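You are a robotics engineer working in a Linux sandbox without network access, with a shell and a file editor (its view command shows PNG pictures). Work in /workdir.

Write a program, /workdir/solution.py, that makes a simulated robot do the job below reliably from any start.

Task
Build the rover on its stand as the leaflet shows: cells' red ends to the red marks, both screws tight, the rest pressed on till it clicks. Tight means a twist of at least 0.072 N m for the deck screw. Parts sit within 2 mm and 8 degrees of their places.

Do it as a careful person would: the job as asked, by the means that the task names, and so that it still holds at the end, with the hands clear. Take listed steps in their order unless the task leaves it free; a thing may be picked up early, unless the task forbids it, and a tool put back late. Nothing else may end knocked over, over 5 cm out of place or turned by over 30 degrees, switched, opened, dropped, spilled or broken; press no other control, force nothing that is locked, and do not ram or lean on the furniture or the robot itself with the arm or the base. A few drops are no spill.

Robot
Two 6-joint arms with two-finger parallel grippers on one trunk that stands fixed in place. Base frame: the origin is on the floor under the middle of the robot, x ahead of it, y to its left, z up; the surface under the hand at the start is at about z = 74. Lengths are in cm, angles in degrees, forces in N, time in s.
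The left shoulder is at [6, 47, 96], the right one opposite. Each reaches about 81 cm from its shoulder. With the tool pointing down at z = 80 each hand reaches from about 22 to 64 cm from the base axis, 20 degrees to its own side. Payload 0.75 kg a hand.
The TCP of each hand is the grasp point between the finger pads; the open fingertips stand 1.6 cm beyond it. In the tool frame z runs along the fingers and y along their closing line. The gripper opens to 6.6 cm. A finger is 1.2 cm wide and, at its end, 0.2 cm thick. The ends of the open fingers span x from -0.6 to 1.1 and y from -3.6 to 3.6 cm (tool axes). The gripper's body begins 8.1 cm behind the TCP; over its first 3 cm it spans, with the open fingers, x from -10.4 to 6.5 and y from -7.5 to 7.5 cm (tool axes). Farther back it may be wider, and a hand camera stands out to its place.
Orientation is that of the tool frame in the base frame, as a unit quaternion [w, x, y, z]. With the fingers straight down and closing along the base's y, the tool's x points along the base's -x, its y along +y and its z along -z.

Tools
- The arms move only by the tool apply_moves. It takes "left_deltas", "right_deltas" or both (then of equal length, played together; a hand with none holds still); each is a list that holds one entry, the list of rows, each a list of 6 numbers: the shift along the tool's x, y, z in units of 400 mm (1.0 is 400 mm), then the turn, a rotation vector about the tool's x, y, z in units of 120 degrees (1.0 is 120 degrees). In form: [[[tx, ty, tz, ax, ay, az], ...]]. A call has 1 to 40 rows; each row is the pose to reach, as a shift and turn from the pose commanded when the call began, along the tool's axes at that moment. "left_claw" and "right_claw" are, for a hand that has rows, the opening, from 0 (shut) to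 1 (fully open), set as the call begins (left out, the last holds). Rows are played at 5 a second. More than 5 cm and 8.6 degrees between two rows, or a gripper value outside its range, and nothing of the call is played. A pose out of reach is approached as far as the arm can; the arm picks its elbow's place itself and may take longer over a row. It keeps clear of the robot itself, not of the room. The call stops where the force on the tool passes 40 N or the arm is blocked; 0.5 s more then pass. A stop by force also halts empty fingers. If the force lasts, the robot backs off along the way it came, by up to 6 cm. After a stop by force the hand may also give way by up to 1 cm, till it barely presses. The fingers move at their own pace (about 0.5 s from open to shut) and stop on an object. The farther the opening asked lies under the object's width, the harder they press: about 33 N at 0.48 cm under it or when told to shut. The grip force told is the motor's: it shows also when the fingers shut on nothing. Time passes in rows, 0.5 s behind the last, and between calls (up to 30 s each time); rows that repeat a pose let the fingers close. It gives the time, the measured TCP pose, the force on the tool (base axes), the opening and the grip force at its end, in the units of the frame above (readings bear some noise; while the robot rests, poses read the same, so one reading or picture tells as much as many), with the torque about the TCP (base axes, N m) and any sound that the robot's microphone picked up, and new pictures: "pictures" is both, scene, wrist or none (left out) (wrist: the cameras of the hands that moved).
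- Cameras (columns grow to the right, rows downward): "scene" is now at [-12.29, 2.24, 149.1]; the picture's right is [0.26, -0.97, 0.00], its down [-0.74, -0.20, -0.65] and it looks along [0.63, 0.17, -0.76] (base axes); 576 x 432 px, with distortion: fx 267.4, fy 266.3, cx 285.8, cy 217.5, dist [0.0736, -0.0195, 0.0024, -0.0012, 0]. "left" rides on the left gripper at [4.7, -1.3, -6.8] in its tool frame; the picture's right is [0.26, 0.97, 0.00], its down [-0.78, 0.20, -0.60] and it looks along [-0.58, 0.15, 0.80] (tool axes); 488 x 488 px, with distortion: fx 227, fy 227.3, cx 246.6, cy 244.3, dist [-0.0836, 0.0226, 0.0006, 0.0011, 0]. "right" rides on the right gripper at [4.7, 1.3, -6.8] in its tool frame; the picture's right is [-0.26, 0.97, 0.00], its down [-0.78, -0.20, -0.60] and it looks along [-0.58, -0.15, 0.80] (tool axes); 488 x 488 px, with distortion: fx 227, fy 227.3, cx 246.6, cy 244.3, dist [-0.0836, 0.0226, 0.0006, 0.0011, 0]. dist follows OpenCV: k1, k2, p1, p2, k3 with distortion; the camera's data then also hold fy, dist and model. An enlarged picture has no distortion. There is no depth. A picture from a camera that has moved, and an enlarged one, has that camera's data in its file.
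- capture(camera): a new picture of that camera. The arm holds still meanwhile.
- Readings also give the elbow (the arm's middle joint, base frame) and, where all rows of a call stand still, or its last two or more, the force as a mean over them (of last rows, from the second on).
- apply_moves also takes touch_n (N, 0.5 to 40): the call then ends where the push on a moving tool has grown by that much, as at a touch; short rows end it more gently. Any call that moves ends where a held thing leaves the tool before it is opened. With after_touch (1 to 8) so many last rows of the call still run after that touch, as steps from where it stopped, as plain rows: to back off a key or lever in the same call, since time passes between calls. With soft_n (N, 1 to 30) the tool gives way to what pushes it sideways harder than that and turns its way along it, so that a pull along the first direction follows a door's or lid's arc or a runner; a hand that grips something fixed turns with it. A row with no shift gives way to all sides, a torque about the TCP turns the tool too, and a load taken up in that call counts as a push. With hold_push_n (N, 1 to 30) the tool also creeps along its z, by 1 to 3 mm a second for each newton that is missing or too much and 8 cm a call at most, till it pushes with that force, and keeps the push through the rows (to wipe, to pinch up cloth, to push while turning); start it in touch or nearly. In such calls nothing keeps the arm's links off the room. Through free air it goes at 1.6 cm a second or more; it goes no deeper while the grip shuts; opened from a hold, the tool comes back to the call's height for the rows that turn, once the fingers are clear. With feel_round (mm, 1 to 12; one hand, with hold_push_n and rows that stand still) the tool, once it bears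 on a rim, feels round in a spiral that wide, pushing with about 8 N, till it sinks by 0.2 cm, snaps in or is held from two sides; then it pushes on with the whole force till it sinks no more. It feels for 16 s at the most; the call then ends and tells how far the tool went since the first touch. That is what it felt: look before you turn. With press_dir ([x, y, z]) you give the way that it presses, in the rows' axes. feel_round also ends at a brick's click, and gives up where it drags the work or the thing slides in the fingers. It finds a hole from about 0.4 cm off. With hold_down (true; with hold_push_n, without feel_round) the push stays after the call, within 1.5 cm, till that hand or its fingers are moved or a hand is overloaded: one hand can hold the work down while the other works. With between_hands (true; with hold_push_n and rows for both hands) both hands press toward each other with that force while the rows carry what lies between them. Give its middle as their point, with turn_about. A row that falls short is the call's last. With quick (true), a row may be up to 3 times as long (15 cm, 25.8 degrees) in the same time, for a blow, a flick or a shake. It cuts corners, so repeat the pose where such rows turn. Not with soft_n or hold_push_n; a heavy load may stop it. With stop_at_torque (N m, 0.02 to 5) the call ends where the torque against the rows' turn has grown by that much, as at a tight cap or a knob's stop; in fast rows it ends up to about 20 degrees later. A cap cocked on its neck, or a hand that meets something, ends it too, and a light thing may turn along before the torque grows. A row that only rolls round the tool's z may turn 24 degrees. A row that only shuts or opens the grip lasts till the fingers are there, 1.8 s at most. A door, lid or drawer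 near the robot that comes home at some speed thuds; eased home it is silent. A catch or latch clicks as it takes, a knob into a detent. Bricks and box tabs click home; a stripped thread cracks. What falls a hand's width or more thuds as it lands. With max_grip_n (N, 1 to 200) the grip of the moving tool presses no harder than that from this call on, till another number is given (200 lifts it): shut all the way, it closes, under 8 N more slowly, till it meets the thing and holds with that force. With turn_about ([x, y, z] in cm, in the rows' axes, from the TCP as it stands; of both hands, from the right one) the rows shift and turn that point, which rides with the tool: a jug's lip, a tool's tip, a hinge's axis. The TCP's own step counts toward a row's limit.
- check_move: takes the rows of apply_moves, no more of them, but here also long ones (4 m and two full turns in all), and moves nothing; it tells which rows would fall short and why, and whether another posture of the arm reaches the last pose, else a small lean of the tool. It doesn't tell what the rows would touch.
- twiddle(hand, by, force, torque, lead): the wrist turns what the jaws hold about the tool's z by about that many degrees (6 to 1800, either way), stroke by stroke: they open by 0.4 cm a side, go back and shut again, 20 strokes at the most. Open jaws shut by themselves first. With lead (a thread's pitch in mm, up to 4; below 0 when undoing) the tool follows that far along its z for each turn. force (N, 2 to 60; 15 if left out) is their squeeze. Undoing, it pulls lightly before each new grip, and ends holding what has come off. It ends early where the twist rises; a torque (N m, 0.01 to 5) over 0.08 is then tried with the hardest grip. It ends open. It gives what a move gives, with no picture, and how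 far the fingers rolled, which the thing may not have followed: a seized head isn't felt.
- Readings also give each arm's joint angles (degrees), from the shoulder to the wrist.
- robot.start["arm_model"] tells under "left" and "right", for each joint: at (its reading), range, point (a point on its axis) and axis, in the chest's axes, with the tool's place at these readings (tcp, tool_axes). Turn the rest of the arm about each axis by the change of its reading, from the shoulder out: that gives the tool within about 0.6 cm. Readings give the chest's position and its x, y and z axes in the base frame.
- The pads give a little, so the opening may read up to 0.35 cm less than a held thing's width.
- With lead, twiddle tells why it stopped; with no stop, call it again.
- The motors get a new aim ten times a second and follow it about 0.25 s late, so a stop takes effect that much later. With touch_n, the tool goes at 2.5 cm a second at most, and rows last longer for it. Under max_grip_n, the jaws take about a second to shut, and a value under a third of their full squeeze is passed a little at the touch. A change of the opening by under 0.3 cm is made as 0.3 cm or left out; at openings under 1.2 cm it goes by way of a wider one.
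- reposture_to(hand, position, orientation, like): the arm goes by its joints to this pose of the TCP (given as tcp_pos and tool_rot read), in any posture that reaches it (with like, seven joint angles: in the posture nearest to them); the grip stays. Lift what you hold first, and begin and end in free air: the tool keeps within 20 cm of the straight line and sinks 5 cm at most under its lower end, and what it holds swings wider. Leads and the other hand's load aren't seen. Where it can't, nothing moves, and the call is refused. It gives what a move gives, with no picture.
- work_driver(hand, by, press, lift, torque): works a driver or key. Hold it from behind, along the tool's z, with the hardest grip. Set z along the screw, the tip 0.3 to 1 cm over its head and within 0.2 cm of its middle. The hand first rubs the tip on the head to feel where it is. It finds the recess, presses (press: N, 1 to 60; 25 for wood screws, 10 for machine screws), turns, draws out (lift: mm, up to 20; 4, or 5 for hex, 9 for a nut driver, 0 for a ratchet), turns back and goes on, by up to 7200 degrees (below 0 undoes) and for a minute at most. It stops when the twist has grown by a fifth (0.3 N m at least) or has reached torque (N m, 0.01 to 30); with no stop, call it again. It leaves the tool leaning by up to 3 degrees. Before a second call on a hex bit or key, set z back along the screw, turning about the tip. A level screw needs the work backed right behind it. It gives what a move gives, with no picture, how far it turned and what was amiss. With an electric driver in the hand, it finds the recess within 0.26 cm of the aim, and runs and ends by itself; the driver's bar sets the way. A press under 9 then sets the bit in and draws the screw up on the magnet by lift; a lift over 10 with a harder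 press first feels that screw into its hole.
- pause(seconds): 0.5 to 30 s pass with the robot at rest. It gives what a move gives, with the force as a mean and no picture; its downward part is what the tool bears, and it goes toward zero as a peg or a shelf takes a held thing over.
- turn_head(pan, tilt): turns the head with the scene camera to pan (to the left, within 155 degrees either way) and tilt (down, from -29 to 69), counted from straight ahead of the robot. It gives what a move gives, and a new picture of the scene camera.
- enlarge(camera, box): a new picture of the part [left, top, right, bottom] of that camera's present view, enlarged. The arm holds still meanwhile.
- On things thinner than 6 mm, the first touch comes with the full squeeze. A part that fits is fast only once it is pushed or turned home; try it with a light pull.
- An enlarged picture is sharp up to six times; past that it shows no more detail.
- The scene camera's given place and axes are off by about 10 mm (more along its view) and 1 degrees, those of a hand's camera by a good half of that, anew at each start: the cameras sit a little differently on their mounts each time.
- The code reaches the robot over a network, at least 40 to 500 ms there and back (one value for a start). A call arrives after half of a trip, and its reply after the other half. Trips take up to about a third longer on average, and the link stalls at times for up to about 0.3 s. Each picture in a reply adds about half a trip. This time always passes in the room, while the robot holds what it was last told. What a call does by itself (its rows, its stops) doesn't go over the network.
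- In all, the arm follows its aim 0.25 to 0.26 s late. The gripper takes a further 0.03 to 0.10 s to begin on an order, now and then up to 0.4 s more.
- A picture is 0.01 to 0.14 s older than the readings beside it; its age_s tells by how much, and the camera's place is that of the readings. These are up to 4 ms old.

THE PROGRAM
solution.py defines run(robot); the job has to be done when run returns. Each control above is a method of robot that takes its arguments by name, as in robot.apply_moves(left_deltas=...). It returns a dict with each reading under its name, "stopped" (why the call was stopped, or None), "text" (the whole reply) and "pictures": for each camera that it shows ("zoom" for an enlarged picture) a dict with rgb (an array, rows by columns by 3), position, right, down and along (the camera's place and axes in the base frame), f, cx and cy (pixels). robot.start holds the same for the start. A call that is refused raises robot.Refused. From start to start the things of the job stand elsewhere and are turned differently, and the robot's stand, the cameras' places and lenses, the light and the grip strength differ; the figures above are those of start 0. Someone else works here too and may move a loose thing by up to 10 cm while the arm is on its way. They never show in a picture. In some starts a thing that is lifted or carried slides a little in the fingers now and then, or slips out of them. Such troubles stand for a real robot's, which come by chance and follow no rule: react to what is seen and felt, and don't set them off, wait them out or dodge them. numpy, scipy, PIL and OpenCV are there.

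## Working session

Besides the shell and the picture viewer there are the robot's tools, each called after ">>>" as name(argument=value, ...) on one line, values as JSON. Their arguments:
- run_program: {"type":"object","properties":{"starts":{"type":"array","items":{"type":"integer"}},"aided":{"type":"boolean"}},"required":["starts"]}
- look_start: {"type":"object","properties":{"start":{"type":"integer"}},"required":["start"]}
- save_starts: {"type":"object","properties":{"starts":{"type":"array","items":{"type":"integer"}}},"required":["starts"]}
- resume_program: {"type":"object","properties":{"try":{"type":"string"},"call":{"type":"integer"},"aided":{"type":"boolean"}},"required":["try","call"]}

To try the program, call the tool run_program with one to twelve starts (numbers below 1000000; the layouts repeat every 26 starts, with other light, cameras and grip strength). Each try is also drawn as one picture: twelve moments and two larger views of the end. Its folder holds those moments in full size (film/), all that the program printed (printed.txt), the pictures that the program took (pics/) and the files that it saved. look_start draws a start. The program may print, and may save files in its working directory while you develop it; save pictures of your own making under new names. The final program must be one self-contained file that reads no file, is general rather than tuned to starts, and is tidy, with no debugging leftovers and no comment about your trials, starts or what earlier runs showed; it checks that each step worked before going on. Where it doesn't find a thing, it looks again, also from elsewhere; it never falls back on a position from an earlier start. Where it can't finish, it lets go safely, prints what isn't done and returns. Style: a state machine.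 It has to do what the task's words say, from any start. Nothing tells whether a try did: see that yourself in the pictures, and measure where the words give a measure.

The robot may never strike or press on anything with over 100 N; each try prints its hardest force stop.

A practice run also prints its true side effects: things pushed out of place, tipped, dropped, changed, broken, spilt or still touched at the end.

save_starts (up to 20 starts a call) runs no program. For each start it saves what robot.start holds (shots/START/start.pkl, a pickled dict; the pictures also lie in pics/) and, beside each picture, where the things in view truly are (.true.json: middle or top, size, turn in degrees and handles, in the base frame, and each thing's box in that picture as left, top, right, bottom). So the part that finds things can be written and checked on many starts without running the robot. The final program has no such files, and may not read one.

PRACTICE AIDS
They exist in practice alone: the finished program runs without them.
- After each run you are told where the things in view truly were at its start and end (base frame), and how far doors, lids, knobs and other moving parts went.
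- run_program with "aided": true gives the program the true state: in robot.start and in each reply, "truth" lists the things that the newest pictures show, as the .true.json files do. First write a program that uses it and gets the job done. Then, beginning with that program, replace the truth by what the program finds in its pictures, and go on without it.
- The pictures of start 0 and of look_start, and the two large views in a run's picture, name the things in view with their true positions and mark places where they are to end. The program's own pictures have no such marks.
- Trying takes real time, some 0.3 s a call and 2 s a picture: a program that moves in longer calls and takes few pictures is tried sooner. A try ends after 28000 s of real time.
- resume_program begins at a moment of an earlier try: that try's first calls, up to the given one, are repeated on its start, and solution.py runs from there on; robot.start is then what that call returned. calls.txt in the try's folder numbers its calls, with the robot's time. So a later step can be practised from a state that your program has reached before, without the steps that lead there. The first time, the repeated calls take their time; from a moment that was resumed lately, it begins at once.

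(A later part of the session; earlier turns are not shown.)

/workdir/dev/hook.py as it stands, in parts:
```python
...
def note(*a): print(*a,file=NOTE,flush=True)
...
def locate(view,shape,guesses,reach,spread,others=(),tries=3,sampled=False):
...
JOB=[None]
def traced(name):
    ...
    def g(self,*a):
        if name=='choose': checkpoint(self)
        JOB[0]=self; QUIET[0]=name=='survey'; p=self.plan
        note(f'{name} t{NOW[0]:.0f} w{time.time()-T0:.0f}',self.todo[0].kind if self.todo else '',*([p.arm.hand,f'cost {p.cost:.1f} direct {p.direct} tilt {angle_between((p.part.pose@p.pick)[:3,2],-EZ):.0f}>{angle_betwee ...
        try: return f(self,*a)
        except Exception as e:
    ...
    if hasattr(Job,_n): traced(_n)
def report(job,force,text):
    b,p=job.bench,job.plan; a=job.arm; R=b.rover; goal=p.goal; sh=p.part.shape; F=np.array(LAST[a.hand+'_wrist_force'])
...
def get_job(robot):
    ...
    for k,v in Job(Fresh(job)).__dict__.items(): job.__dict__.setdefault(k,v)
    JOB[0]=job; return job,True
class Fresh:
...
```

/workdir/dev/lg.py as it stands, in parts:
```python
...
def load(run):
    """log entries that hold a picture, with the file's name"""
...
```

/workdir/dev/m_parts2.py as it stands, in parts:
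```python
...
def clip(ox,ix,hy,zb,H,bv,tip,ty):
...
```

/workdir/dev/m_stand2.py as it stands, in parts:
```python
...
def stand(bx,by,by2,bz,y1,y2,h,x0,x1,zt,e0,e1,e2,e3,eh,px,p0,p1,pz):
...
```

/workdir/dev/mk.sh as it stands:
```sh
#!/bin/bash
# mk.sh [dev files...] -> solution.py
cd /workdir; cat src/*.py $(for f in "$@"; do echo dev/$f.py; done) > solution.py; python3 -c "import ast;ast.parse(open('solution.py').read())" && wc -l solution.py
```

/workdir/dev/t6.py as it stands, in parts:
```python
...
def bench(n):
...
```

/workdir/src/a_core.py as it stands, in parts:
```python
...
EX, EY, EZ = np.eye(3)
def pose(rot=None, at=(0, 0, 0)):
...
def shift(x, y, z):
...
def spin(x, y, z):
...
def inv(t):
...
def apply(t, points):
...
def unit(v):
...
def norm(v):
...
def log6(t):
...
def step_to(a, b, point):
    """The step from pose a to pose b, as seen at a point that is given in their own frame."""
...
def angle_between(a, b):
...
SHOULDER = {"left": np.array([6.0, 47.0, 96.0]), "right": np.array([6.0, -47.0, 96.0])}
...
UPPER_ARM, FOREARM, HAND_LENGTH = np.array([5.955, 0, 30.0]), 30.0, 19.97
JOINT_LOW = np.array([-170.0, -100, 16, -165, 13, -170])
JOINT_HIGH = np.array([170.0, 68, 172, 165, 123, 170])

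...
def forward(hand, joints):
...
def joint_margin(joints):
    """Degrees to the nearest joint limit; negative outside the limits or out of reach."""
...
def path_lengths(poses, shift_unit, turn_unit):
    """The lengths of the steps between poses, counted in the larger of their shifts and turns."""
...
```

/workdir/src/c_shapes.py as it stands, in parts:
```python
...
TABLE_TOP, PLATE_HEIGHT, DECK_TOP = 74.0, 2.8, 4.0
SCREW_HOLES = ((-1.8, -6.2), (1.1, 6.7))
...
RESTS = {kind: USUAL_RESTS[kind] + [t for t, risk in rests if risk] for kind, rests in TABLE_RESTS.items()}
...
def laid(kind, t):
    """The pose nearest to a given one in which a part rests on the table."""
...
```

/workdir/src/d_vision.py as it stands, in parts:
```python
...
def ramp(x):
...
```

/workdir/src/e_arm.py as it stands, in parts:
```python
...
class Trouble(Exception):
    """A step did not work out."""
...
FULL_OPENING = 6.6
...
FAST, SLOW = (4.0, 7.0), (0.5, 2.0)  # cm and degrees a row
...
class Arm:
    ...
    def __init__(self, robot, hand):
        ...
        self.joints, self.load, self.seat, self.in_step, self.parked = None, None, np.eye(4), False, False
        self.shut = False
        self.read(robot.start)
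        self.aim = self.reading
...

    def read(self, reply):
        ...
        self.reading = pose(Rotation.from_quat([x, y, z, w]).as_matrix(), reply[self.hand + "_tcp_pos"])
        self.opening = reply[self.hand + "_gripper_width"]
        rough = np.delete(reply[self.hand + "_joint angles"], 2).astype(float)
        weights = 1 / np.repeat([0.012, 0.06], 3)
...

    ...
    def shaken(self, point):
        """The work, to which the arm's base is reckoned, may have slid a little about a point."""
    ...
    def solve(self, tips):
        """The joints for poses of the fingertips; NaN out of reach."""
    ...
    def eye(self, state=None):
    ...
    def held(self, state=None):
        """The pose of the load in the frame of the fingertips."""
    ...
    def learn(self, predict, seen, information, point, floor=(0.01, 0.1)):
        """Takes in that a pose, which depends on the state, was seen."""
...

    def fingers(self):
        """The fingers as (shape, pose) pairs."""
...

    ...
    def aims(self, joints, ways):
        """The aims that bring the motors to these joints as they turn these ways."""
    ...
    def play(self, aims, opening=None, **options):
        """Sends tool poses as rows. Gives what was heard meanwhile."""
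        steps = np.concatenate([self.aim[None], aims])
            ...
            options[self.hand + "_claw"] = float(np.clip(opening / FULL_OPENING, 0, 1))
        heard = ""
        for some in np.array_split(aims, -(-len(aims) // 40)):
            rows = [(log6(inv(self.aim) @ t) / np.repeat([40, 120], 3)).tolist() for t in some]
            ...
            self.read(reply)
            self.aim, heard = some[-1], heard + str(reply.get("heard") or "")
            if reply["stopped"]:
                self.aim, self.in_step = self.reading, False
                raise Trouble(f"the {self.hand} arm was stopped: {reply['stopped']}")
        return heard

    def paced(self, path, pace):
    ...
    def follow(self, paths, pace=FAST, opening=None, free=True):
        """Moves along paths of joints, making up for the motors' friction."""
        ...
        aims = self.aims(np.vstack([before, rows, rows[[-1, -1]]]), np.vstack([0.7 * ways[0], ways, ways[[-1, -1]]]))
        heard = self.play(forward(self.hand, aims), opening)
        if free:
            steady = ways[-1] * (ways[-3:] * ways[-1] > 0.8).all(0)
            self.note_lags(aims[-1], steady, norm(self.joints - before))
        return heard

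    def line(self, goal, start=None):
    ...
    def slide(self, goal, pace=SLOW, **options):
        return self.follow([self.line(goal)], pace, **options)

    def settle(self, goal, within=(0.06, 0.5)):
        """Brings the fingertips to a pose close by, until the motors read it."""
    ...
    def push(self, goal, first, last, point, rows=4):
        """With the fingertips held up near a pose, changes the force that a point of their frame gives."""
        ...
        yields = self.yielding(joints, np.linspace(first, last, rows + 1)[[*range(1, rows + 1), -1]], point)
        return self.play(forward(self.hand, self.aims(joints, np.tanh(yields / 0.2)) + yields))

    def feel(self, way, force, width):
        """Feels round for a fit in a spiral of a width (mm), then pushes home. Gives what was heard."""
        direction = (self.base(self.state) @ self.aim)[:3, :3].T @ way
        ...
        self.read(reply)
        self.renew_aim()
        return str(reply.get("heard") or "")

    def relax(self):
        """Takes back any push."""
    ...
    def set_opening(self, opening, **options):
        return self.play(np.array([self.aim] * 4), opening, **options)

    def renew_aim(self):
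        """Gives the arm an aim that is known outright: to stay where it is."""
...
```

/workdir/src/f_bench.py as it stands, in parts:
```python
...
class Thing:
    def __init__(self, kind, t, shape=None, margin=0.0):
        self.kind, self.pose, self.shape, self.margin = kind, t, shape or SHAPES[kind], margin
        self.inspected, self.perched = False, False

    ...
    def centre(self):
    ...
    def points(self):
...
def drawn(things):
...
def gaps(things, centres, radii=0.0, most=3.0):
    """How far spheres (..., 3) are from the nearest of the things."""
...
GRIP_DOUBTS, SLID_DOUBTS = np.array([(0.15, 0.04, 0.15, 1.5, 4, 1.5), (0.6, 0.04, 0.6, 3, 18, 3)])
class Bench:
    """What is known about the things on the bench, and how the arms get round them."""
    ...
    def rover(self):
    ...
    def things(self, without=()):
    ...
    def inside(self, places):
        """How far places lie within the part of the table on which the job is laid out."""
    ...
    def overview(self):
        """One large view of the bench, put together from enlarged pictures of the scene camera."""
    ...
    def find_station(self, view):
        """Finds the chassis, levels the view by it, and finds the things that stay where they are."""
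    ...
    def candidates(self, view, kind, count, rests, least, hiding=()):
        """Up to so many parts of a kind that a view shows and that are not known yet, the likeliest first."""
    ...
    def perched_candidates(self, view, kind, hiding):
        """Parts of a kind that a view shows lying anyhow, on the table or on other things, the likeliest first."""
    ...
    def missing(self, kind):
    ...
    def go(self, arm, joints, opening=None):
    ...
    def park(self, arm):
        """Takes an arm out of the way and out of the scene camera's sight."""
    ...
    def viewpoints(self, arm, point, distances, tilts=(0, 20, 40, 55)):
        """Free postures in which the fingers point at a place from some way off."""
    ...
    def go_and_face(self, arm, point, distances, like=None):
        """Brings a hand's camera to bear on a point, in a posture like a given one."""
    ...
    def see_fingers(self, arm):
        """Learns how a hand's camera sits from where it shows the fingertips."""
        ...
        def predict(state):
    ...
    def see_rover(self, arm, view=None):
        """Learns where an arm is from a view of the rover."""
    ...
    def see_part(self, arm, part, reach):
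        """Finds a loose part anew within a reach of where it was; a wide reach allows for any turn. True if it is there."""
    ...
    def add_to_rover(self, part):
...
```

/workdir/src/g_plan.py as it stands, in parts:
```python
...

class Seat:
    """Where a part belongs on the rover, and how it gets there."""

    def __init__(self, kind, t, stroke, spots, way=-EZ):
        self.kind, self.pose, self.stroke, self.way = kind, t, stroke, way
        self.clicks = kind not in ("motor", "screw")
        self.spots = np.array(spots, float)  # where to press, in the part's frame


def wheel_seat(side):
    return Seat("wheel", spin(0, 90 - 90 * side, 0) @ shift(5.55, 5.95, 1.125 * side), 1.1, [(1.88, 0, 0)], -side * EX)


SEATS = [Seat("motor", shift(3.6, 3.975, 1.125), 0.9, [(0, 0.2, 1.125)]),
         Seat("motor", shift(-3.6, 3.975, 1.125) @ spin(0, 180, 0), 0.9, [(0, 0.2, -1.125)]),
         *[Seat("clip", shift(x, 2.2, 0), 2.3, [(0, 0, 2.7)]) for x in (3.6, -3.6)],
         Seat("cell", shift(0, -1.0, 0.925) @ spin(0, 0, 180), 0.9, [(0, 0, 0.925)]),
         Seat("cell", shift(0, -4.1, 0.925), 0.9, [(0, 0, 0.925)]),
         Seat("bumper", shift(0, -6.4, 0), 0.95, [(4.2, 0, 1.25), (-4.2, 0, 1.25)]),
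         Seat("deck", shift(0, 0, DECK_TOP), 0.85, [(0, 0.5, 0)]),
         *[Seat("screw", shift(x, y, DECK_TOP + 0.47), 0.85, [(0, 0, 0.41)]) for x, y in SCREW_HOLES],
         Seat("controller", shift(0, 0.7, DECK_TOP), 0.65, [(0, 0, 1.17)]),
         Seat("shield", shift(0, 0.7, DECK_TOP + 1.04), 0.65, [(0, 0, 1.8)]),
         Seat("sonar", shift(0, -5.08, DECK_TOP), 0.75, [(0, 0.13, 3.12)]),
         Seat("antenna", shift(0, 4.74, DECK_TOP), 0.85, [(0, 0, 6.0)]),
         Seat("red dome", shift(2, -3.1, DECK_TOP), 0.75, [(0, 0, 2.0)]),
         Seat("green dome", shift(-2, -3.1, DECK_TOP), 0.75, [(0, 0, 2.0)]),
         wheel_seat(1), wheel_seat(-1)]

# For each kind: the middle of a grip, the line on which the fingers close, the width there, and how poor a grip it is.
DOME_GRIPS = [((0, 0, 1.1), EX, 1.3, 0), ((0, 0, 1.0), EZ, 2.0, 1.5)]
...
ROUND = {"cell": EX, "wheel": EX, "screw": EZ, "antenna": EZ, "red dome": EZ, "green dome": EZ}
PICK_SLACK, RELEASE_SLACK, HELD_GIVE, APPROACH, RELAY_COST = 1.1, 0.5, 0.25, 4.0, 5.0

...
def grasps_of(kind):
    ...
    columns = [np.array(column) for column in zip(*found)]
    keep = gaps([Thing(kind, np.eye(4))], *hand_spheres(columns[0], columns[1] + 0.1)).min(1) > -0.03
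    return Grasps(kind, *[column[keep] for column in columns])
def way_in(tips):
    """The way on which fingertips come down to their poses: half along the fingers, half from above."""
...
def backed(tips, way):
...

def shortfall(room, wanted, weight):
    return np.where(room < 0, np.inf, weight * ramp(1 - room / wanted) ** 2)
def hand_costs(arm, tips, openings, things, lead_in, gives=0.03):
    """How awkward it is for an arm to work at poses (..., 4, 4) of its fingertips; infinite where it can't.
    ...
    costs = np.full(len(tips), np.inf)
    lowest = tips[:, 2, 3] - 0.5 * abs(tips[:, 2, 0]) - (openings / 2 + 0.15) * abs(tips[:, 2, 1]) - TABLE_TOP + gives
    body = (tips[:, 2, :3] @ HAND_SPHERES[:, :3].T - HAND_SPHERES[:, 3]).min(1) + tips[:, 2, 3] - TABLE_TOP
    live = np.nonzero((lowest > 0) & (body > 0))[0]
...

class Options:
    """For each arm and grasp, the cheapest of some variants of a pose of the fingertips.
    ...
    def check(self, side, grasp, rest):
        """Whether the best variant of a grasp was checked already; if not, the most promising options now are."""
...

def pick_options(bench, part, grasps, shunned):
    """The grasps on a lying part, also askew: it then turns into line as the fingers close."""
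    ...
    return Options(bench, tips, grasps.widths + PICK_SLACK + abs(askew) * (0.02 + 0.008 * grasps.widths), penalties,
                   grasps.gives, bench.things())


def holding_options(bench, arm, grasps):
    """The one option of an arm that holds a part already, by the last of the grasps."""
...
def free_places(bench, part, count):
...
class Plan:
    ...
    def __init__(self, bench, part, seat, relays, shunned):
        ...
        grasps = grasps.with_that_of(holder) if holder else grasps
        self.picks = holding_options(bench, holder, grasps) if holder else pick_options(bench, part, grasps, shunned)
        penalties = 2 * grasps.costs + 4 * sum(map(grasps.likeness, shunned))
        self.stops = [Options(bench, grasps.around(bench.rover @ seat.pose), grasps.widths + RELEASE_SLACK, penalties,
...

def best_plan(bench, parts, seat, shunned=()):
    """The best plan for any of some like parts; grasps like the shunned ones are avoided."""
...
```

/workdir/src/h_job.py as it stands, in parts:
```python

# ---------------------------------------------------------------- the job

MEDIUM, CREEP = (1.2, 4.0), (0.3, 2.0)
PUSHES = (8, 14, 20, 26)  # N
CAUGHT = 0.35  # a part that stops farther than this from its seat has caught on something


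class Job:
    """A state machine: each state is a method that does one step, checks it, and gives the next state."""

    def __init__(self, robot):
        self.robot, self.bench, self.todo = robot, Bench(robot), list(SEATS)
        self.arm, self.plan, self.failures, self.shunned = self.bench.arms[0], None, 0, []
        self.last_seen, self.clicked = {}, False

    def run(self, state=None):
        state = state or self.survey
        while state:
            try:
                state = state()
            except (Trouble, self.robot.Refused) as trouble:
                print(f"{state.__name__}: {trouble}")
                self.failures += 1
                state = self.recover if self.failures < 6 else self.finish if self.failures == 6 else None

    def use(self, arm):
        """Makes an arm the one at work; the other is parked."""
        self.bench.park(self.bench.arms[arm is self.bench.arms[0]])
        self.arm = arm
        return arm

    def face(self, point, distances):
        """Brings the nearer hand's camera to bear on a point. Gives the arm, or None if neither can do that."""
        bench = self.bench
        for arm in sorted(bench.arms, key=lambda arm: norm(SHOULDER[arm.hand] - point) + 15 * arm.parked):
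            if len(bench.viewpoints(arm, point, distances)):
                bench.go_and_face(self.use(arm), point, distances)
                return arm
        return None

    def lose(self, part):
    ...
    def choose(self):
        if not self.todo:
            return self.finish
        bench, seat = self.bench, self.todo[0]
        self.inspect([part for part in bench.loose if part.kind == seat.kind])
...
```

```bash
cd /workdir; python3 - <<'E'
def sub(path, old, new, count=1):
    s=open(path).read(); assert old in s, (path, old); open(path,'w').write(s.replace(old,new,count))
def cut(path, a, b, new):
    s=open(path).read(); i=s.index(a); j=s.index(b,i) if b else len(s); open(path,'w').write(s[:i]+new+s[j:])
open('dev/ed.py','w').write('''def sub(path, old, new, count=1):
    path='/workdir/'+path; s=open(path).read(); assert old in s, (path, old); open(path,'w').write(s.replace(old,new,count))
def cut(path, a, b, new):
    path='/workdir/'+path; s=open(path).read(); i=s.index(a); j=s.index(b,i) if b else len(s); open(path,'w').write(s[:i]+new+s[j:])
''')
G='src/g_plan.py'
cut(G,'class Seat:','# For each kind: the middle','''class Seat:
    """Where a part belongs on the rover, and how it gets there.

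    Near the rover's rim a push leans inward, so that it doesn't tip the rover off its stand."""

    def __init__(self, kind, t, stroke, spots, way=-EZ, lean=(0, 0, 0)):
        self.kind, self.pose, self.stroke, self.way, self.thrust = kind, t, stroke, way, way + lean
        self.clicks = kind not in ("motor", "deck", "screw")
        self.spots = np.array(spots, float)  # where to press, in the part's frame


SEATS = [Seat("motor", shift(3.6, 3.975, 1.125), 0.9, [(0, 0.2, 1.125)]),
         Seat("motor", shift(-3.6, 3.975, 1.125) @ spin(0, 180, 0), 0.9, [(0, 0.2, -1.125)]),
         *[Seat("clip", shift(3.6 * side, 2.2, 0), 2.3, [(0, 0, 2.7)], lean=(-0.12 * side, -0.1, 0)) for side in (1, -1)],
         Seat("cell", shift(0, -1.0, 0.925) @ spin(0, 0, 180), 0.9, [(0, 0, 0.925)]),
         Seat("cell", shift(0, -4.1, 0.925), 0.9, [(0, 0, 0.925)]),
         Seat("bumper", shift(0, -6.4, 0), 0.95, [(0, -1.2, 1.6), (4.2, 0, 1.25), (-4.2, 0, 1.25)], lean=(0, 0.42, 0)),
         Seat("deck", shift(0, 0, DECK_TOP), 0.85, [(0, 0.5, 0)]),
         *[Seat("screw", shift(x, y, DECK_TOP + 0.47), 0.8, [(0, 0, 0.41)]) for x, y in SCREW_HOLES],
         Seat("controller", shift(0, 0.7, DECK_TOP), 0.6, [(0, 0, 1.17)]),
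         Seat("shield", shift(0, 0.7, DECK_TOP + 1.04), 0.6, [(0, 0, 1.8)]),
         Seat("sonar", shift(0, -5.08, DECK_TOP), 0.7, [(0, 0.13, 3.12)]),
         Seat("antenna", shift(0, 4.74, DECK_TOP), 0.8, [(0, 0, 6.0)]),
         Seat("red dome", shift(2, -3.1, DECK_TOP), 0.7, [(0, 0, 2.0)]),
         Seat("green dome", shift(-2, -3.1, DECK_TOP), 0.7, [(0, 0, 2.0)]),
         *[Seat("wheel", spin(0, 90 - 90 * side, 0) @ shift(5.55, 5.95, 1.125 * side), 1.1, [(1.88, 0, 0)], -side * EX,
                (0, 0, -0.15)) for side in (1, -1)]]

''')
sub(G,'''    keep = gaps([Thing(kind, np.eye(4))]''','''    if kind == "screw":  # seen along its axis, a screw doesn't show how it sits
        columns[2] += 3 * ramp((abs(columns[0][:, 2, :3] @ SIGHT) - 0.7) / 0.25)
    keep = gaps([Thing(kind, np.eye(4))]''')
sub(G,'''PICK_SLACK, RELEASE_SLACK''','''SIGHT = unit((-4.4, 0, 8.5))  # from a hand's camera to its fingertips, in their frame
PICK_SLACK, RELEASE_SLACK''')
sub(G,'''    lowest = tips[:, 2, 3] - 0.5 * abs(tips[:, 2, 0]) - (openings / 2 + 0.15) * abs(tips[:, 2, 1]) - TABLE_TOP + gives
''','''    lowest = over_table(tips, openings) + gives
''')
sub(G,'''def shortfall(''','''def over_table(tips, opening):
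    """How high the lowest corner of the fingertips is over the table."""
    return tips[..., 2, 3] - 0.5 * abs(tips[..., 2, 0]) - (opening / 2 + 0.15) * abs(tips[..., 2, 1]) - TABLE_TOP


def shortfall(''')
sub(G,'''class Options:''','''def easiest(arms, tips, openings, penalties, things, lead_in=-2.5 * EZ):
    """Of many poses of the fingertips the least awkward one for any of some arms, as cost, arm and index."""
    best, (openings, penalties) = (np.inf, None, None), np.broadcast_arrays(openings, penalties, tips[:, 0, 0])[:2]
    for arm in arms:
        costs = hand_costs(arm, tips, openings, (), lead_in) + penalties
        for some in np.array_split(np.argsort(costs), len(costs) // 300 + 1):
            if costs[some[0]] >= best[0]:
                break
            found = hand_costs(arm, tips[some], openings[some], things, lead_in) + penalties[some]
            if found.min() < best[0]:
                best = found.min(), arm, some[found.argmin()]
    return best


class Options:''')
sub(G,'''def pick_options(bench, part, grasps, shunned):''','''def pick_options(bench, part, grasps, shunned, things):''')
sub(G,'''                   grasps.gives, bench.things())

''','''                   grasps.gives, things)


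def pick_cost(bench, part, things):
    """How awkward it is to get any proper grasp on a part among things."""
    options = pick_options(bench, part, grasps_of(part.kind), (), things)
    while options.costs.min() < np.inf and not options.check(*np.unravel_index(options.costs.argmin(), options.costs.shape), 0):
        pass
    return options.costs.min()

''')
sub(G,'''        self.picks = holding_options(bench, holder, grasps) if holder else pick_options(bench, part, grasps, shunned)
''','''        self.picks = (holding_options(bench, holder, grasps) if holder
                      else pick_options(bench, part, grasps, shunned, bench.things()))
''')
cut(G,'def best_plan',None,'''class Shift:
    """A plan to pinch a part anyhow and put it down at a free place, where it is easier to get at."""

    def __init__(self, bench, part, holder=None):
        self.part, self.width, self.direct = part, None, False
        if holder:
            self.cost, self.arm, tips, self.opening = 0, holder, holder.tips(), holder.opening + PICK_SLACK
            part.pose = tips @ holder.held()
        else:
            self.cost, self.arm, tips, self.opening = self.pinch(bench, part, bench.things())
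        places, others = free_places(bench, part, 9), bench.things([part])
        if self.cost == np.inf or not places:
            self.cost = np.inf
            return
        self.pick = self.grasp = inv(part.pose) @ tips
        foot = np.r_[part.centre[:2], part.points[:, 2].min()]
        goals = np.array([shift(*place) @ spin(0, 0, yaw) @ shift(*-foot) @ part.pose
                          for place in places for yaw in range(0, 360, 10)])
        room = np.array([gaps(others, apply(t, part.shape.hull)).min() for t in goals])
        cost, _, best = easiest([self.arm], goals @ self.grasp, self.opening, shortfall(room - 0.5, 2.5, 4), others)
        self.goal, self.cost = goals[best], self.cost if cost < np.inf else np.inf

    @staticmethod
    def pinch(bench, part, things, count=30000):
        """The least awkward of many pinches on the middles of a part's pieces, as cost, arm, pose and opening."""
        random, sizes = bench.random, np.diff(part.shape.bounds, axis=1)[:, 0]
        middles = np.vstack([(part.shape.bounds.mean(1) + share * sizes * np.eye(3)[sizes.argmax(1)])[sizes.min(1) > 0.3]
                             for share in (0, 0, -0.25, 0.25)])
        angles = random.uniform((-100, 120, -20), (100, 180, 20), (count, 3)) + np.outer(random.choice((0, 180), count), EZ)
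        tips = np.tile(shift(*part.centre), (count, 1, 1))
        tips[:, :3, :3] = Rotation.from_euler("ZYZ", angles, degrees=True).as_matrix()
        margins = np.max([joint_margin(arm.solve(tips)) for arm in bench.arms], axis=0)
        tips = random.choice(tips[margins >= min(-4, np.quantile(margins, 0.98))], count)
        bites, middles = random.uniform((-0.3, 0, 0.1), (0.3, 0, 0.4), (count, 3)), random.choice(middles, count)
        tips[:, :3, 3] = apply(part.pose, middles) + (tips[:, :3, :3] @ bites[..., None])[..., 0]
        openings = random.choice((1.6, 2.2, 3.0, 4.0, 5.2, FULL_OPENING), count)
        askew = 1 - abs(tips[:, :3, 1] @ part.pose[:3, :3]).max(1) if part.kind not in ROUND else np.min(
            [1 - (along := abs(tips[:, :3, 1] @ part.pose[:3, :3] @ ROUND[part.kind])), 1 - np.sqrt(1 - along ** 2)], axis=0)
        penalties = (8 * askew + 8 * tips[:, 2, 1] ** 2 + 0.15 * openings + 3 * (0.4 - bites[:, 2])
                     + 0.3 * np.linalg.norm(middles - part.shape.centre, axis=1))
        cost, arm, best = easiest(bench.arms, tips, openings, penalties, things)
        return cost, arm, tips[best], openings[best]


def shift_plan(bench, part):
    """The best plan to shift a part, or, if that makes it much easier, first one that is in the way."""
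    plan = Shift(bench, part)
    for other in sorted(bench.loose, key=lambda other: norm(other.centre - part.centre)):
        if plan.cost > AWKWARD and other is not part and norm(other.centre - part.centre) < 20 and other.shifts < 2:
            if Shift.pinch(bench, part, bench.things([other]))[0] + 3 < plan.cost:
                first = Shift(bench, other)
                if first.cost < plan.cost:
                    return first
    return plan


def best_plan(bench, parts, seat, shunned=()):
    """The best plan for any of some like parts; grasps like the shunned ones are avoided."""
    best = min((Plan(bench, part, seat, False, shunned) for part in parts), key=lambda plan: plan.cost)
    if best.cost > RELAY_COST + 3:
        best = min([best] + [Plan(bench, part, seat, True, shunned) for part in parts], key=lambda plan: plan.cost)
    for part in parts:
        if best.cost == np.inf:
            holder = next((arm for arm in bench.arms if arm.load is part), None)
            best = Shift(bench, part, holder) if holder else shift_plan(bench, part)
    if best.cost == np.inf:
        raise Trouble(f"there is no way to bring the {seat.kind} to its place")
    return best


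def poke_pose(bench, point, way, thrust):
    """An arm and a pose of its shut fingertips with which to press on a point of the rover."""
    facing = pose(Rotation.align_vectors([thrust], [EZ])[0].as_matrix(), point)
    angles = np.array(list(itertools.product(range(0, 360, 30), (0, 12, 24, 36, 48), range(0, 360, 30))))
    tips = facing @ np.array([spin(0, 0, lean) @ spin(0, tilt, 0) @ spin(0, 0, roll) for lean, tilt, roll in angles])
    tips = np.array([t @ shift(-np.clip(3 * way @ t[:3, 0], -0.5, 0.5), 0, 0) for t in tips])
    penalties = angles[:, 1] ** 2 / 600 + 3 * abs(tips[:, :3, 1] @ thrust)
    cost, arm, best = easiest(bench.arms, backed(tips, 0.45 * way), 0, penalties, bench.things(), 2 * way)
    if cost == np.inf:
        raise Trouble("there is no way to press on the part")
    return arm, tips[best]
''')
sub(G,'PICK_SLACK, RELEASE_SLACK, HELD_GIVE, APPROACH, RELAY_COST = 1.1, 0.5, 0.25, 4.0, 5.0','PICK_SLACK, RELEASE_SLACK, HELD_GIVE, APPROACH = 1.1, 0.5, 0.25, 4.0\nRELAY_COST, AWKWARD = 5.0, 9.0')
sub('src/f_bench.py','self.inspected, self.perched = False, False','self.inspected, self.perched, self.vetted, self.shifts = False, False, False, 0')
sub('src/a_core.py','JOINT_HIGH = np.array([170.0, 68,','JOINT_HIGH = np.array([170.0, 69.5,')
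sub('src/a_core.py','16, -165, 13, -170','16, -165, 9, -170')
E
dev/mk.sh
cat > dev/t17.py <<'E'
import sys; args=sys.argv[1:]; __name__='m'
exec(open('/workdir/dev/t6.py').read())
for n in args:
    b,v=bench(n); out=[]; done=[Thing(s.kind,b.rover@s.pose) for s in SEATS[:16]]
    for part in b.loose:
        t0=time.time(); c=pick_cost(b,part,b.things()+done)
        if c<7: continue
        t1=time.time(); p=shift_plan(b,part)
        out.append(f'{part.kind} later {c:.1f} shift {p.part.kind} {p.cost:.1f}'+(f' {p.arm.hand} o{p.opening} t{angle_between((p.part.pose@p.pick)[:3,2],-EZ):.0f} to {p.goal[:2,3].round()}' if p.cost<np.inf else '')+f' {t1-t0:.0f}+{time.time()-t1:.0f}s')
    print(n,'; '.join(out),flush=True)
E
(python3 dev/t17.py 0 1 2 3 4 5 7 & python3 dev/t17.py 6 8 9 10 11 12; wait)
```

```text
2218 solution.py
0 screw later inf shift screw inf 0+0s
6 deck later 12.1 shift deck 2.7 right o6.6 t40 to [32. -9.] 0+2s
1 red dome later inf shift red dome 6.7 right o3.0 t34 to [ 32. -23.] 1+3s
8 
2 clip later inf shift clip 10.7 left o2.2 t38 to [31. -6.] 0+16s
9 motor later 7.3 shift motor 1.5 right o3.0 t15 to [30. -5.] 1+3s; bumper later 11.6 shift bumper 8.5 left o4.0 t40 to [49. 37.] 0+3s
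3 antenna later 9.3 shift wheel 1.2 left o4.0 t31 to [42.  4.] 0+3s
10 green dome later 12.8 shift green dome 6.8 right o3.0 t45 to [29.  2.] 0+3s
11 
4 red dome later 14.9 shift red dome 9.2 left o3.0 t43 to [32.  8.] 0+4s; screw later 7.7 shift screw 5.1 right o1.6 t37 to [ 33. -10.] 0+2s
5 shield later 9.8 shift shield 5.6 left o5.2 t46 to [35. 50.] 0+2s
12 wheel later 8.0 shift wheel 4.7 right o4.0 t49 to [ 33. -23.] 0+3s; bumper later 7.5 shift bumper 5.0 left o6.6 t29 to [55. 44.] 0+3s; screw later inf shift screw 2.2 right o4.0 t38 to [ 30. -15.] 0+1s
7 screw later 8.7 shift screw 3.1 right o3.0 t30 to [ 39. -31.] 0+1s
```

```bash
cd /workdir; cat > /tmp/p.py <<'E'
exec(open('/workdir/dev/ed.py').read())
G='src/g_plan.py'
cut(G,'        angles = random.uniform((-100','        tips = np.tile','        angles = random.uniform((0, 120, -20), (360, 180, 20), (count, 3)) + np.outer(random.choice((0, 180), count), EZ)\n')
cut(G,'        askew = 1 - abs(tips','        penalties = (8 * askew','''        across = abs(tips[:, :3, 1] @ part.pose[:3, :3])
        if part.kind in ROUND:
            across = np.c_[across @ ROUND[part.kind], np.linalg.norm(across * (1 - ROUND[part.kind]), axis=1)]
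''')
sub(G,'(8 * askew + 8 *','(8 * (1 - across.max(1)) + 8 *')
A='src/e_arm.py'
sub(A,'        self.shut = False\n','        self.shut, self.heard = False, ""\n')
sub(A,'''        self.opening = reply[self.hand + "_gripper_width"]
''','''        self.opening, self.heard = reply[self.hand + "_gripper_width"], self.heard + str(reply.get("heard") or "")
''')
sub(A,'"""Sends tool poses as rows. Gives what was heard meanwhile."""','"""Sends tool poses as rows."""')
sub(A,'        heard = ""\n','')
sub(A,'''            self.aim, heard = some[-1], heard + str(reply.get("heard") or "")
''','''            self.aim = some[-1]
''')
sub(A,'''{reply['stopped']}")
        return heard
''','''{reply['stopped']}")
''')
sub(A,'        heard = self.play(forward','        self.play(forward')
sub(A,'''self.joints - before))
        return heard
''','''self.joints - before))
''')
sub(A,'return self.follow([self.line','self.follow([self.line')
sub(A,'return self.play(forward(self.hand, self.aims(joints, np.tanh','self.play(forward(self.hand, self.aims(joints, np.tanh')
sub(A,'return self.play(np.array([self.aim] * 4)','self.play(np.array([self.aim] * 4)')
sub(A,' Gives what was heard."""','"""')
sub(A,'''        self.renew_aim()
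        return str(reply.get("heard") or "")
''','''        self.renew_aim()
''')
sub(A,'''    def fingers(self):''','''    def touches(self, predict, point, way, short):
        """Takes in that a point of a pose has met something, though it seemed to be short of it along a way."""
        seen = predict(self.state)
        information = np.zeros((6, 6))
        information[:3, :3] = np.outer(way, way) / 0.04 ** 2
        self.learn(predict, shift(*way * short) @ seen, information, point)

    def fingers(self):''')
open('/workdir/src/h_job.py','w').write('''

# ---------------------------------------------------------------- the job

MEDIUM, CREEP = (1.2, 4.0), (0.3, 2.0)
PUSHES = (8, 14, 19, 24)  # N
CAUGHT = 0.35  # a part that stops farther than this from its seat has caught on something
TAPS = [(0, 0)] * 3 + [(0.13 * np.cos(2.4 * k), 0.13 * np.sin(2.4 * k)) for k in range(6)]  # offsets for tries at a seat
PATIENCE = 10  # failures in a row


class Job:
    """A state machine: each state is a method that does one step, checks it, and gives the next state."""

    def __init__(self, robot):
        self.robot, self.bench, self.todo = robot, Bench(robot), list(SEATS)
        self.arm, self.plan, self.failures, self.shunned = self.bench.arms[0], None, 0, []
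        self.last_seen, self.sought, self.undone = {}, [], []

    def run(self, state=None):
        state = state or self.survey
        while state:
            try:
                state = state()
            except (Trouble, self.robot.Refused) as trouble:
                print(f"{state.__name__}: {trouble}")
                self.failures += 1
                state = self.recover if self.failures < PATIENCE + 3 else None
        for line in self.undone + [f"the {seat.kind} is not fitted" for seat in self.todo]:
            print("Not done:", line)

    def use(self, arm):
        """Makes an arm the one at work; the other is parked."""
        self.bench.park(self.bench.arms[arm is self.bench.arms[0]])
        self.arm = arm
        return arm

    def face(self, point, distances):
        """Brings the nearer hand's camera to bear on a point. Gives the arm, or None if neither can do that."""
        bench = self.bench
        for arm in sorted(bench.arms, key=lambda arm: norm(SHOULDER[arm.hand] - point) + 15 * arm.parked):
            if len(bench.viewpoints(arm, point, distances)):
                bench.go_and_face(self.use(arm), point, distances)
                return arm
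        return None

    def lose(self, part):
        self.last_seen[part.kind] = part.centre
        self.bench.loose = [other for other in self.bench.loose if other is not part]

    def survey(self):
        bench = self.bench
        for arm in bench.arms:
            bench.park(arm)
        self.robot.turn_head(pan=0, tilt=52)
        view = bench.overview()
        bench.find_station(view)
        bench.survey(view)
        return self.calibrate

    def calibrate(self):
        """Each arm learns its errors from views of its fingers and of the chassis, then checks the parts on its side."""
        bench = self.bench
        for arm in bench.arms:
            self.use(arm)
            for opening in (FULL_OPENING, 3.5, 2.0):
                arm.set_opening(opening)
                bench.see_fingers(arm)
            arm.set_opening(FULL_OPENING)
            middle = bench.rover[:3, 3]
            bench.go_and_face(arm, middle, (14, 18))
            postures, visited = bench.viewpoints(arm, middle, (9, 13)), []
            for _ in range(10):
                if bench.see_rover(arm):
                    visited.append(arm.joints)
                if len(visited) == 6:
                    break
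                apart = np.linalg.norm(postures[:, None] - np.array(visited + [arm.joints]), axis=2).min(1)
                best = (np.minimum(apart, 80) - 0.2 * np.linalg.norm(postures - arm.joints, axis=1)).argmax()
                bench.go(arm, postures[best])
                postures = np.delete(postures, best, 0)
            if len(visited) < 3:
                raise Trouble(f"the {arm.hand} hand's camera does not show the chassis")
            self.inspect([part for part in bench.loose if (part.centre[1] > 0) == (arm.hand == "left")], arm)
        self.calibrated = True
        return self.choose

    def inspect(self, parts, arm=None):
        """Takes a close look at parts, and strikes off those that aren't there."""
        bench, distances = self.bench, (10, 14, 18)
        while parts := [part for part in parts if not part.inspected and part in bench.loose]:
            part = min(parts, key=lambda part: norm(part.centre - self.arm.tips()[:3, 3]))
            if arm and len(bench.viewpoints(arm, part.centre, distances)):
                bench.go_and_face(arm, part.centre, distances)
            elif arm or not self.face(part.centre, distances):
                self.lose(part)
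                continue
            for other in parts:
                x, y, z = apply(inv(self.arm.eye()), other.centre)
                if other is part or (np.hypot(x, y) < 0.7 * z and z < 24):
                    bench.see_part(self.arm, other, 2.5)
            if not part.inspected:
                self.lose(part)

    def later_obstacles(self, part):
        """What will be on the bench when a part's turn comes."""
        bench, kinds = self.bench, [seat.kind for seat in self.todo]
        earlier = self.todo[:kinds.index(part.kind) + kinds.count(part.kind) - 1]
        gone = [other for other in bench.loose if other.kind in kinds[:kinds.index(part.kind)]]
        return bench.things(gone) + [Thing(seat.kind, bench.rover @ seat.pose) for seat in earlier]

    def choose(self):
        """Decides what comes next: to find a missing part, to shift one that will be hard to get at, or to fit one."""
        if not self.todo:
            return self.finish
        bench, seat = self.bench, self.todo[0]
        self.inspect(bench.loose)
        for kind in (other.kind for other in self.todo):
            if bench.missing(kind) > 0 and (kind == seat.kind or kind not in self.sought):
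                self.sought.append(kind)
                return self.hunt
        for part in bench.loose:
            if not part.vetted and part.shifts < 2 and part.kind in (other.kind for other in self.todo):
                cost = pick_cost(bench, part, self.later_obstacles(part))
                if cost > AWKWARD:
                    self.plan = shift_plan(bench, part)
                    if self.plan.cost + 2 < cost:
                        return self.pick
                part.vetted = True
        parts = [part for part in bench.loose if part.kind == seat.kind]
        self.plan = best_plan(bench, [part for part in parts if part.perched] or parts, seat, self.shunned)
        return self.pick

    def hunt(self):
        """Looks for a missing part: where it was last, then from the head, then all over the table with the hands."""
        bench, kind = self.bench, self.sought[-1]

        def confirmed(candidates):
            for part in candidates:
                bench.loose.append(part)
                self.inspect([part])
                if part in bench.loose:
                    return True
            return False

        def scan(place):
            arm = self.face(place, (14, 18))
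            if not arm:
                return False
            view = arm.camera.look(arm.eye(), place[None], 11)
            return (confirmed(bench.candidates(view, kind, 2, RESTS[kind], 0.55, arm.fingers()))
                    or confirmed(bench.perched_candidates(view, kind, arm.fingers())))

        def from_the_head():
            for arm in bench.arms:
                bench.park(arm)
            return confirmed(bench.candidates(bench.overview(), kind, 3, RESTS[kind], 0.5))

        last = self.last_seen.get(kind, apply(bench.rover, 10 * EY)) * [1, 1, 0] + (TABLE_TOP + 2) * EZ
        grid = np.array(list(itertools.product(range(26, 72, 14), range(-63, 64, 14), [TABLE_TOP + 1])), float)
        grid = sorted(grid[bench.inside(grid) > -8], key=lambda place: norm(place - last))
        if scan(last) or from_the_head() or any(map(scan, grid)):
            self.sought = [other for other in self.sought if other != kind]
        elif kind == self.todo[0].kind:
            raise Trouble(f"the {kind} is nowhere to be seen")
        return self.choose

    def touch_table(self, tips):
        """Lowers the fingertips from near a pose onto the table, and learns their height from that."""
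        arm = self.arm
        down = shift(0, 0, -over_table(tips, arm.opening)) @ tips
        arm.slide(shift(0, 0, -0.15) @ down, CREEP, free=False)
        arm.push(down, 0 * EZ, -3 * EZ, np.zeros(3), 2)
        note('  touch', over_table(arm.tips(), arm.opening).round(2))
        arm.touches(lambda state: arm.tips(None, state), np.zeros(3), -EZ, over_table(arm.tips(), arm.opening))

    def pick(self):
        bench, plan, arm, part = self.bench, self.plan, self.use(self.plan.arm), self.plan.part
        tips = part.pose @ plan.pick
        bench.go(arm, arm.solve(backed(tips, way_in(tips))), plan.opening)
        part.inspected = False
        for share in (0.35, 0):
            if not bench.see_part(arm, part, 0.8) and not part.inspected:
                self.shunned.append(plan.grasp)
                raise Trouble(f"the {part.kind} is not where it was")
            tips = part.pose @ plan.pick
            arm.slide(backed(tips, share * way_in(tips)), MEDIUM if share else SLOW)
        arm.settle(tips, (0.1, 1))
        for _ in range(3 if part.kind == "screw" and not part.perched else 0):
            self.touch_table(tips)
            bench.see_part(arm, part, 0.5)
            tips = part.pose @ plan.pick
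            note('  off', (tips - arm.tips())[:3, 3])
            if abs((tips - arm.tips())[:2, 3] @ unit(tips[:2, 0])) < 0.15:
                break
            arm.slide(shift(0, 0, 0.4) @ arm.tips())
            arm.settle(shift(0, 0, 0.15) @ tips)
        part.inspected = False
        arm.set_opening(0)
        if not (-0.4 < arm.opening - plan.width < 0.15 if plan.width else arm.opening > 0.15):
            self.shunned.append(plan.grasp)
            raise Trouble(f"the grip on the {part.kind} is {arm.opening} cm wide, which doesn't fit")
        arm.carry(part, shift(*(inv(arm.tips()) @ tips)[:3, 3] * [1, 0, 1]) @ inv(plan.grasp))
        self.grip_width = arm.opening
        bench.loose.remove(part)
        arm.slide(shift(0, 0, 2.5) @ arm.tips(), (0.8, 3))
        return self.carry if plan.width else self.set_down

    def see_load(self, view=None):
        """Finds how the part sits in the fingers, where it may have slid."""
        bench, arm = self.bench, self.arm
        if not bench.see_load(arm, view) and not bench.see_load(arm, None, SLID_DOUBTS):
            raise Trouble(f"the {arm.load.kind} can't be made out in the fingers")

    def carry(self):
        """Brings the part over its goal; if the way it is held doesn't allow for that goal, another is planned."""
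        bench, arm, seat = self.bench, self.arm, self.todo[0]

        def lead_in():
            return bench.rover[:3, :3] @ seat.way * (seat.stroke + 1.5) if self.plan.direct else -2.5 * EZ

        self.see_load()
        for _ in range(3):
            tips = self.plan.goal @ inv(arm.held())
            if hand_costs(arm, tips, arm.opening + RELEASE_SLACK, bench.things(), lead_in(), HELD_GIVE) == np.inf:
                self.plan = best_plan(bench, [arm.load], seat, self.shunned)
            if not self.plan.direct:
                return self.set_down
            before = arm.held()
            bench.go(arm, arm.solve(backed(self.plan.goal @ inv(before), lead_in())))
            self.see_load()
            if path_lengths(np.array([before, arm.held()]), 0.3, 4)[0] < 1:
                return self.insert
        raise Trouble(f"the {seat.kind} does not stay put in the fingers")

    def release(self, slack):
        """Opens the fingers a little and draws the hand back."""
        arm = self.arm
        arm.relax()
        if arm.shut and arm.opening > 0.2:
            arm.set_opening(arm.opening + slack + 0.1)
        arm.carry(None)
        tips = arm.tips()
        arm.slide(backed(tips, way_in(tips)), MEDIUM)

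    def set_down(self):
        """Puts the part down on the table."""
        bench, arm, part, plan = self.bench, self.arm, self.arm.load, self.plan
        bench.go(arm, arm.solve(shift(0, 0, 2.5) @ plan.goal @ inv(arm.held())))
        if plan.width:
            self.see_load()
        arm.slide(shift(0, 0, -0.05) @ plan.goal @ inv(arm.held()), free=False)
        part.pose = laid(part.kind, arm.tips() @ arm.held())
        part.perched, part.vetted, part.shifts = False, bool(plan.width), part.shifts + (not plan.width)
        bench.loose.append(part)
        self.release(PICK_SLACK)
        bench.see_part(arm, part, 1.5)
        return self.choose

    def press(self, tips, point):
        """Pushes harder and harder till there is a click."""
        thrust = self.bench.rover[:3, :3] @ self.todo[0].thrust
        for before, force in zip((0,) + PUSHES, PUSHES):
            if "snap" not in self.arm.heard:
                self.arm.push(tips, thrust * before, thrust * force, point)
                report(self, force)

    def insert(self):
        """Lowers the part into its seat. Where it catches, looks how far off it is, lifts it and tries again."""
        bench, arm, part, seat, goal = self.bench, self.arm, self.arm.load, self.todo[0], self.plan.goal
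        way, spot = bench.rover[:3, :3] @ seat.way, seat.spots[0]

        def tips(short, aside=(0, 0)):
            offset = np.roll(seat.way, 1) * aside[0] + np.roll(seat.way, 2) * aside[1] - seat.way * short
            return shift(*bench.rover[:3, :3] @ offset) @ goal @ inv(arm.held())

        def carried(state):
            return arm.tips(None, state) @ arm.held(state)

        def gap():
            return (apply(goal, spot) - apply(carried(arm.state), spot)) @ way

        def look():
            view = arm.camera.look(arm.eye(), apply(goal, part.shape.hull), 2.5)
            bench.see_rover(arm, view)
            view.eye = arm.eye()
            return view

        arm.heard = ""
        arm.shaken(bench.rover[:3, 3])
        bench.see_rover(arm)
        for aside in TAPS:
            arm.slide(tips(seat.stroke + 0.35, aside))
            look()
            arm.settle(tips(seat.stroke + 0.3, aside), (0.045, 0.5))
            arm.slide(tips(0, aside), CREEP, free=False)
            if part.kind != "screw" or gap() < CAUGHT:
                arm.push(tips(0, aside), way * 0, way * 3, apply(arm.held(), spot), 2)
            report(self, 0)
            if gap() < CAUGHT or "snap" in arm.heard:
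                break
            arm.relax()
            arm.shaken(bench.rover[:3, 3])
            self.see_load(look())
            if abs(gap() - seat.stroke) < 0.3:
                arm.touches(carried, spot, way, gap() - seat.stroke)
            report(self, 'caught')
            arm.slide(shift(*way * (gap() - seat.stroke - 0.4)) @ arm.tips())
        else:
            self.shunned.append(inv(arm.held()))
            self.plan = Shift(bench, part, arm)
            raise Trouble(f"the {part.kind} does not go into its place")
        if seat.clicks:
            self.press(tips(0, aside), apply(arm.held(), spot))
        part.pose, part.perched = bench.rover @ seat.pose, True
        bench.loose.append(part)
        self.release(RELEASE_SLACK)
        return self.check

    def check(self):
        """Looks whether the part that was put in is in its place."""
        bench, arm, seat, part = self.bench, self.arm, self.todo[0], self.plan.part
        goal, clicked = bench.rover @ seat.pose, "snap" in arm.heard
        view = arm.camera.look(arm.eye(), apply(goal, part.shape.hull), 2.5)
        arm.shaken(bench.rover[:3, 3])
        bench.see_rover(arm, view)
        view.eye = arm.eye()
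        fit = locate(view, part.shape, [goal], 0.7, (0.15, 0.15, 0.15, 3, 3, 3), arm.fingers() + drawn(bench.things([part])))
        note('  check', clicked, fit and (round(fit.score, 2), log6(inv(goal) @ fit.pose)))
        if not clicked and (not fit or fit.score < 0.45 or path_lengths(np.array([goal, fit.pose]), 0.45, 8)[0] > 1):
            part.inspected = False
            raise Trouble(f"the {part.kind} is not in its place")
        return self.poke if seat.clicks and not clicked else self.advance

    def poke(self):
        """Presses the part home with shut fingertips."""
        bench, seat = self.bench, self.todo[0]
        way, thrust = bench.rover[:3, :3] @ seat.way, bench.rover[:3, :3] @ seat.thrust
        for spot in apply(bench.rover @ seat.pose, seat.spots):
            arm, tips = poke_pose(bench, spot, way, unit(thrust))
            bench.go(self.use(arm), arm.solve(backed(tips, 2 * way)), 0)
            arm.heard = ""
            arm.shaken(bench.rover[:3, 3])
            bench.see_rover(arm)
            arm.settle(backed(tips, 0.8 * way), (0.1, 1))
            arm.slide(tips, CREEP, free=False)
            self.poking = tips
            self.press(tips, np.zeros(3))
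            arm.relax()
            arm.slide(backed(tips, 2.5 * way), MEDIUM)
            if "snap" in arm.heard:
                return self.advance
        self.undone.append(f"the {seat.kind} has not clicked")
        return self.advance

    def advance(self):
        seat = self.todo.pop(0)
        self.bench.loose.remove(self.plan.part)
        self.bench.add_to_rover(Thing(seat.kind, self.bench.rover @ seat.pose))
        self.failures, self.shunned = 0, []
        return self.choose

    def recover(self):
        """Gets the arm at work into a known state, clear of things."""
        bench, arm = self.bench, self.arm
        arm.renew_aim()
        if arm.load and arm.opening < max(self.grip_width - 0.6, 0.12):
            arm.load.pose = arm.tips() @ arm.held()
            self.lose(arm.load)
            arm.carry(None)
        if arm.load:
            if bench.room(arm, arm.joints) < 0.5:
                arm.slide(shift(0, 0, 2) @ arm.tips())
            if self.plan.width and self.failures % 2 and self.failures < PATIENCE:
                return self.carry
            self.plan = Shift(bench, arm.load, arm)
            if self.plan.cost < np.inf:
                return self.set_down
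            raise Trouble(f"there is no place to put the {arm.load.kind} down")
        if bench.fitted and bench.room(arm, arm.joints) < 1.5:
            self.release(PICK_SLACK)
        return self.finish if self.failures >= PATIENCE else self.choose if self.calibrated else self.survey

    def finish(self):
        for arm in self.bench.arms:
            self.bench.park(arm)


def run(robot):
    Job(robot).run()
''')
J='src/h_job.py'
sub(J,'self.last_seen, self.sought, self.undone = {}, [], []','self.last_seen, self.sought, self.undone, self.calibrated, self.grip_width = {}, [], [], False, 0')
sub(J,'''        if not self.todo:
            return self.finish
        bench, seat''','''        if not self.todo or self.failures >= PATIENCE:
            return self.finish
        bench, seat''')
H='dev/hook.py'
cut(H,'def report','SEEN=','''def report(job,force):
    b,p=job.bench,job.plan; a=job.arm; R=b.rover; goal=p.goal; sh=p.part.shape; F=np.array(LAST[a.hand+'_wrist_force']); text=a.heard
    loc=lambda t,g:np.r_[R[:3,:3].T@step_to(g,t,sh.centre)[:3],R[:3,:3].T@step_to(g,t,sh.centre)[3:]]; I=lambda v:v.round().astype(int)
    if not a.load: note(f' P {force}',I(100*R[:3,:3].T@(a.tips()-job.poking)[:3,3]),'F',I(F),text); return
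    t=a.tips()@a.held(); m=loc(t,goal); note(f' R {force}: m',I(m[:3]*100),f'{norm(m[3:]):.1f}','F',I(F),text,f'#{NPIC[0]}')
''')
sub(H,"""tilt {angle_between((p.part.pose@p.pick)[:3,2],-EZ):.0f}>{angle_between((p.goal@p.grasp)[:3,2],-EZ):.0f} w{p.width} at',p.part.centre]""","""{p.part.kind} tilt {angle_between((p.part.pose@p.pick)[:3,2],-EZ):.0f}>{angle_between((p.goal@p.grasp)[:3,2],-EZ):.0f} w{p.width} at',p.part.centre.round()]""")
sub(H,"    JOB[0]=job; return job,True","""    for t in job.bench.things(): t.__dict__.setdefault('vetted',False); t.__dict__.setdefault('shifts',0)
    for a in job.bench.arms: a.heard=''
    job.calibrated=True
    JOB[0]=job; return job,True""")
E
python3 /tmp/p.py; dev/mk.sh; python3 dev/t17.py 0; dev/mk.sh hook
```

```text
2290 solution.py
0 screw later inf shift screw inf 0+0s
2384 solution.py
```

```bash
cd /workdir; cat > dev/t18.py <<'E'
import sys; __name__='m'
exec(open('/workdir/dev/t6.py').read())
b,v=bench('0')
print([(t.kind,t.centre,t.pose[:3,2]) for t in b.things() if t.centre[0]<30])
E
dev/mk.sh; python3 dev/t18.py; dev/mk.sh hook; cat shots/0/pics/*.true.json | grep -o '"name": "[a-z ]*screw[a-z ]*", "centre": [^]]*]'
```

```text
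2290 solution.py
[('platform', array([-7.75,  0.  , 79.  ]), array([0., 0., 1.])), ('turret', array([ 6. , 47. , 89.5]), array([0., 0., 1.])), ('turret', array([  6. , -47. ,  89.5]), array([0., 0., 1.])), ('lump', array([ 29.55, -19.12,  74.6 ]), array([0., 0., 1.])), ('clip', array([26.9, -0.6, 74.6]), array([ 0.35, -0.94,  0.  ])), ('screw', array([27.14, -7.77, 74.36]), array([-0.4 ,  0.9 ,  0.18]))]
2384 solution.py
"name": "deck screw", "centre": [22.5, -2.2, 74.3]
"name": "deck screw", "centre": [28.7, -6.8, 74.3]
"name": "deck screw", "centre": [22.5, -2.2, 74.3]
"name": "deck screw", "centre": [28.7, -6.8, 74.3]
"name": "deck screw", "centre": [22.5, -2.2, 74.3]
"name": "deck screw", "centre": [28.7, -6.8, 74.3]
```

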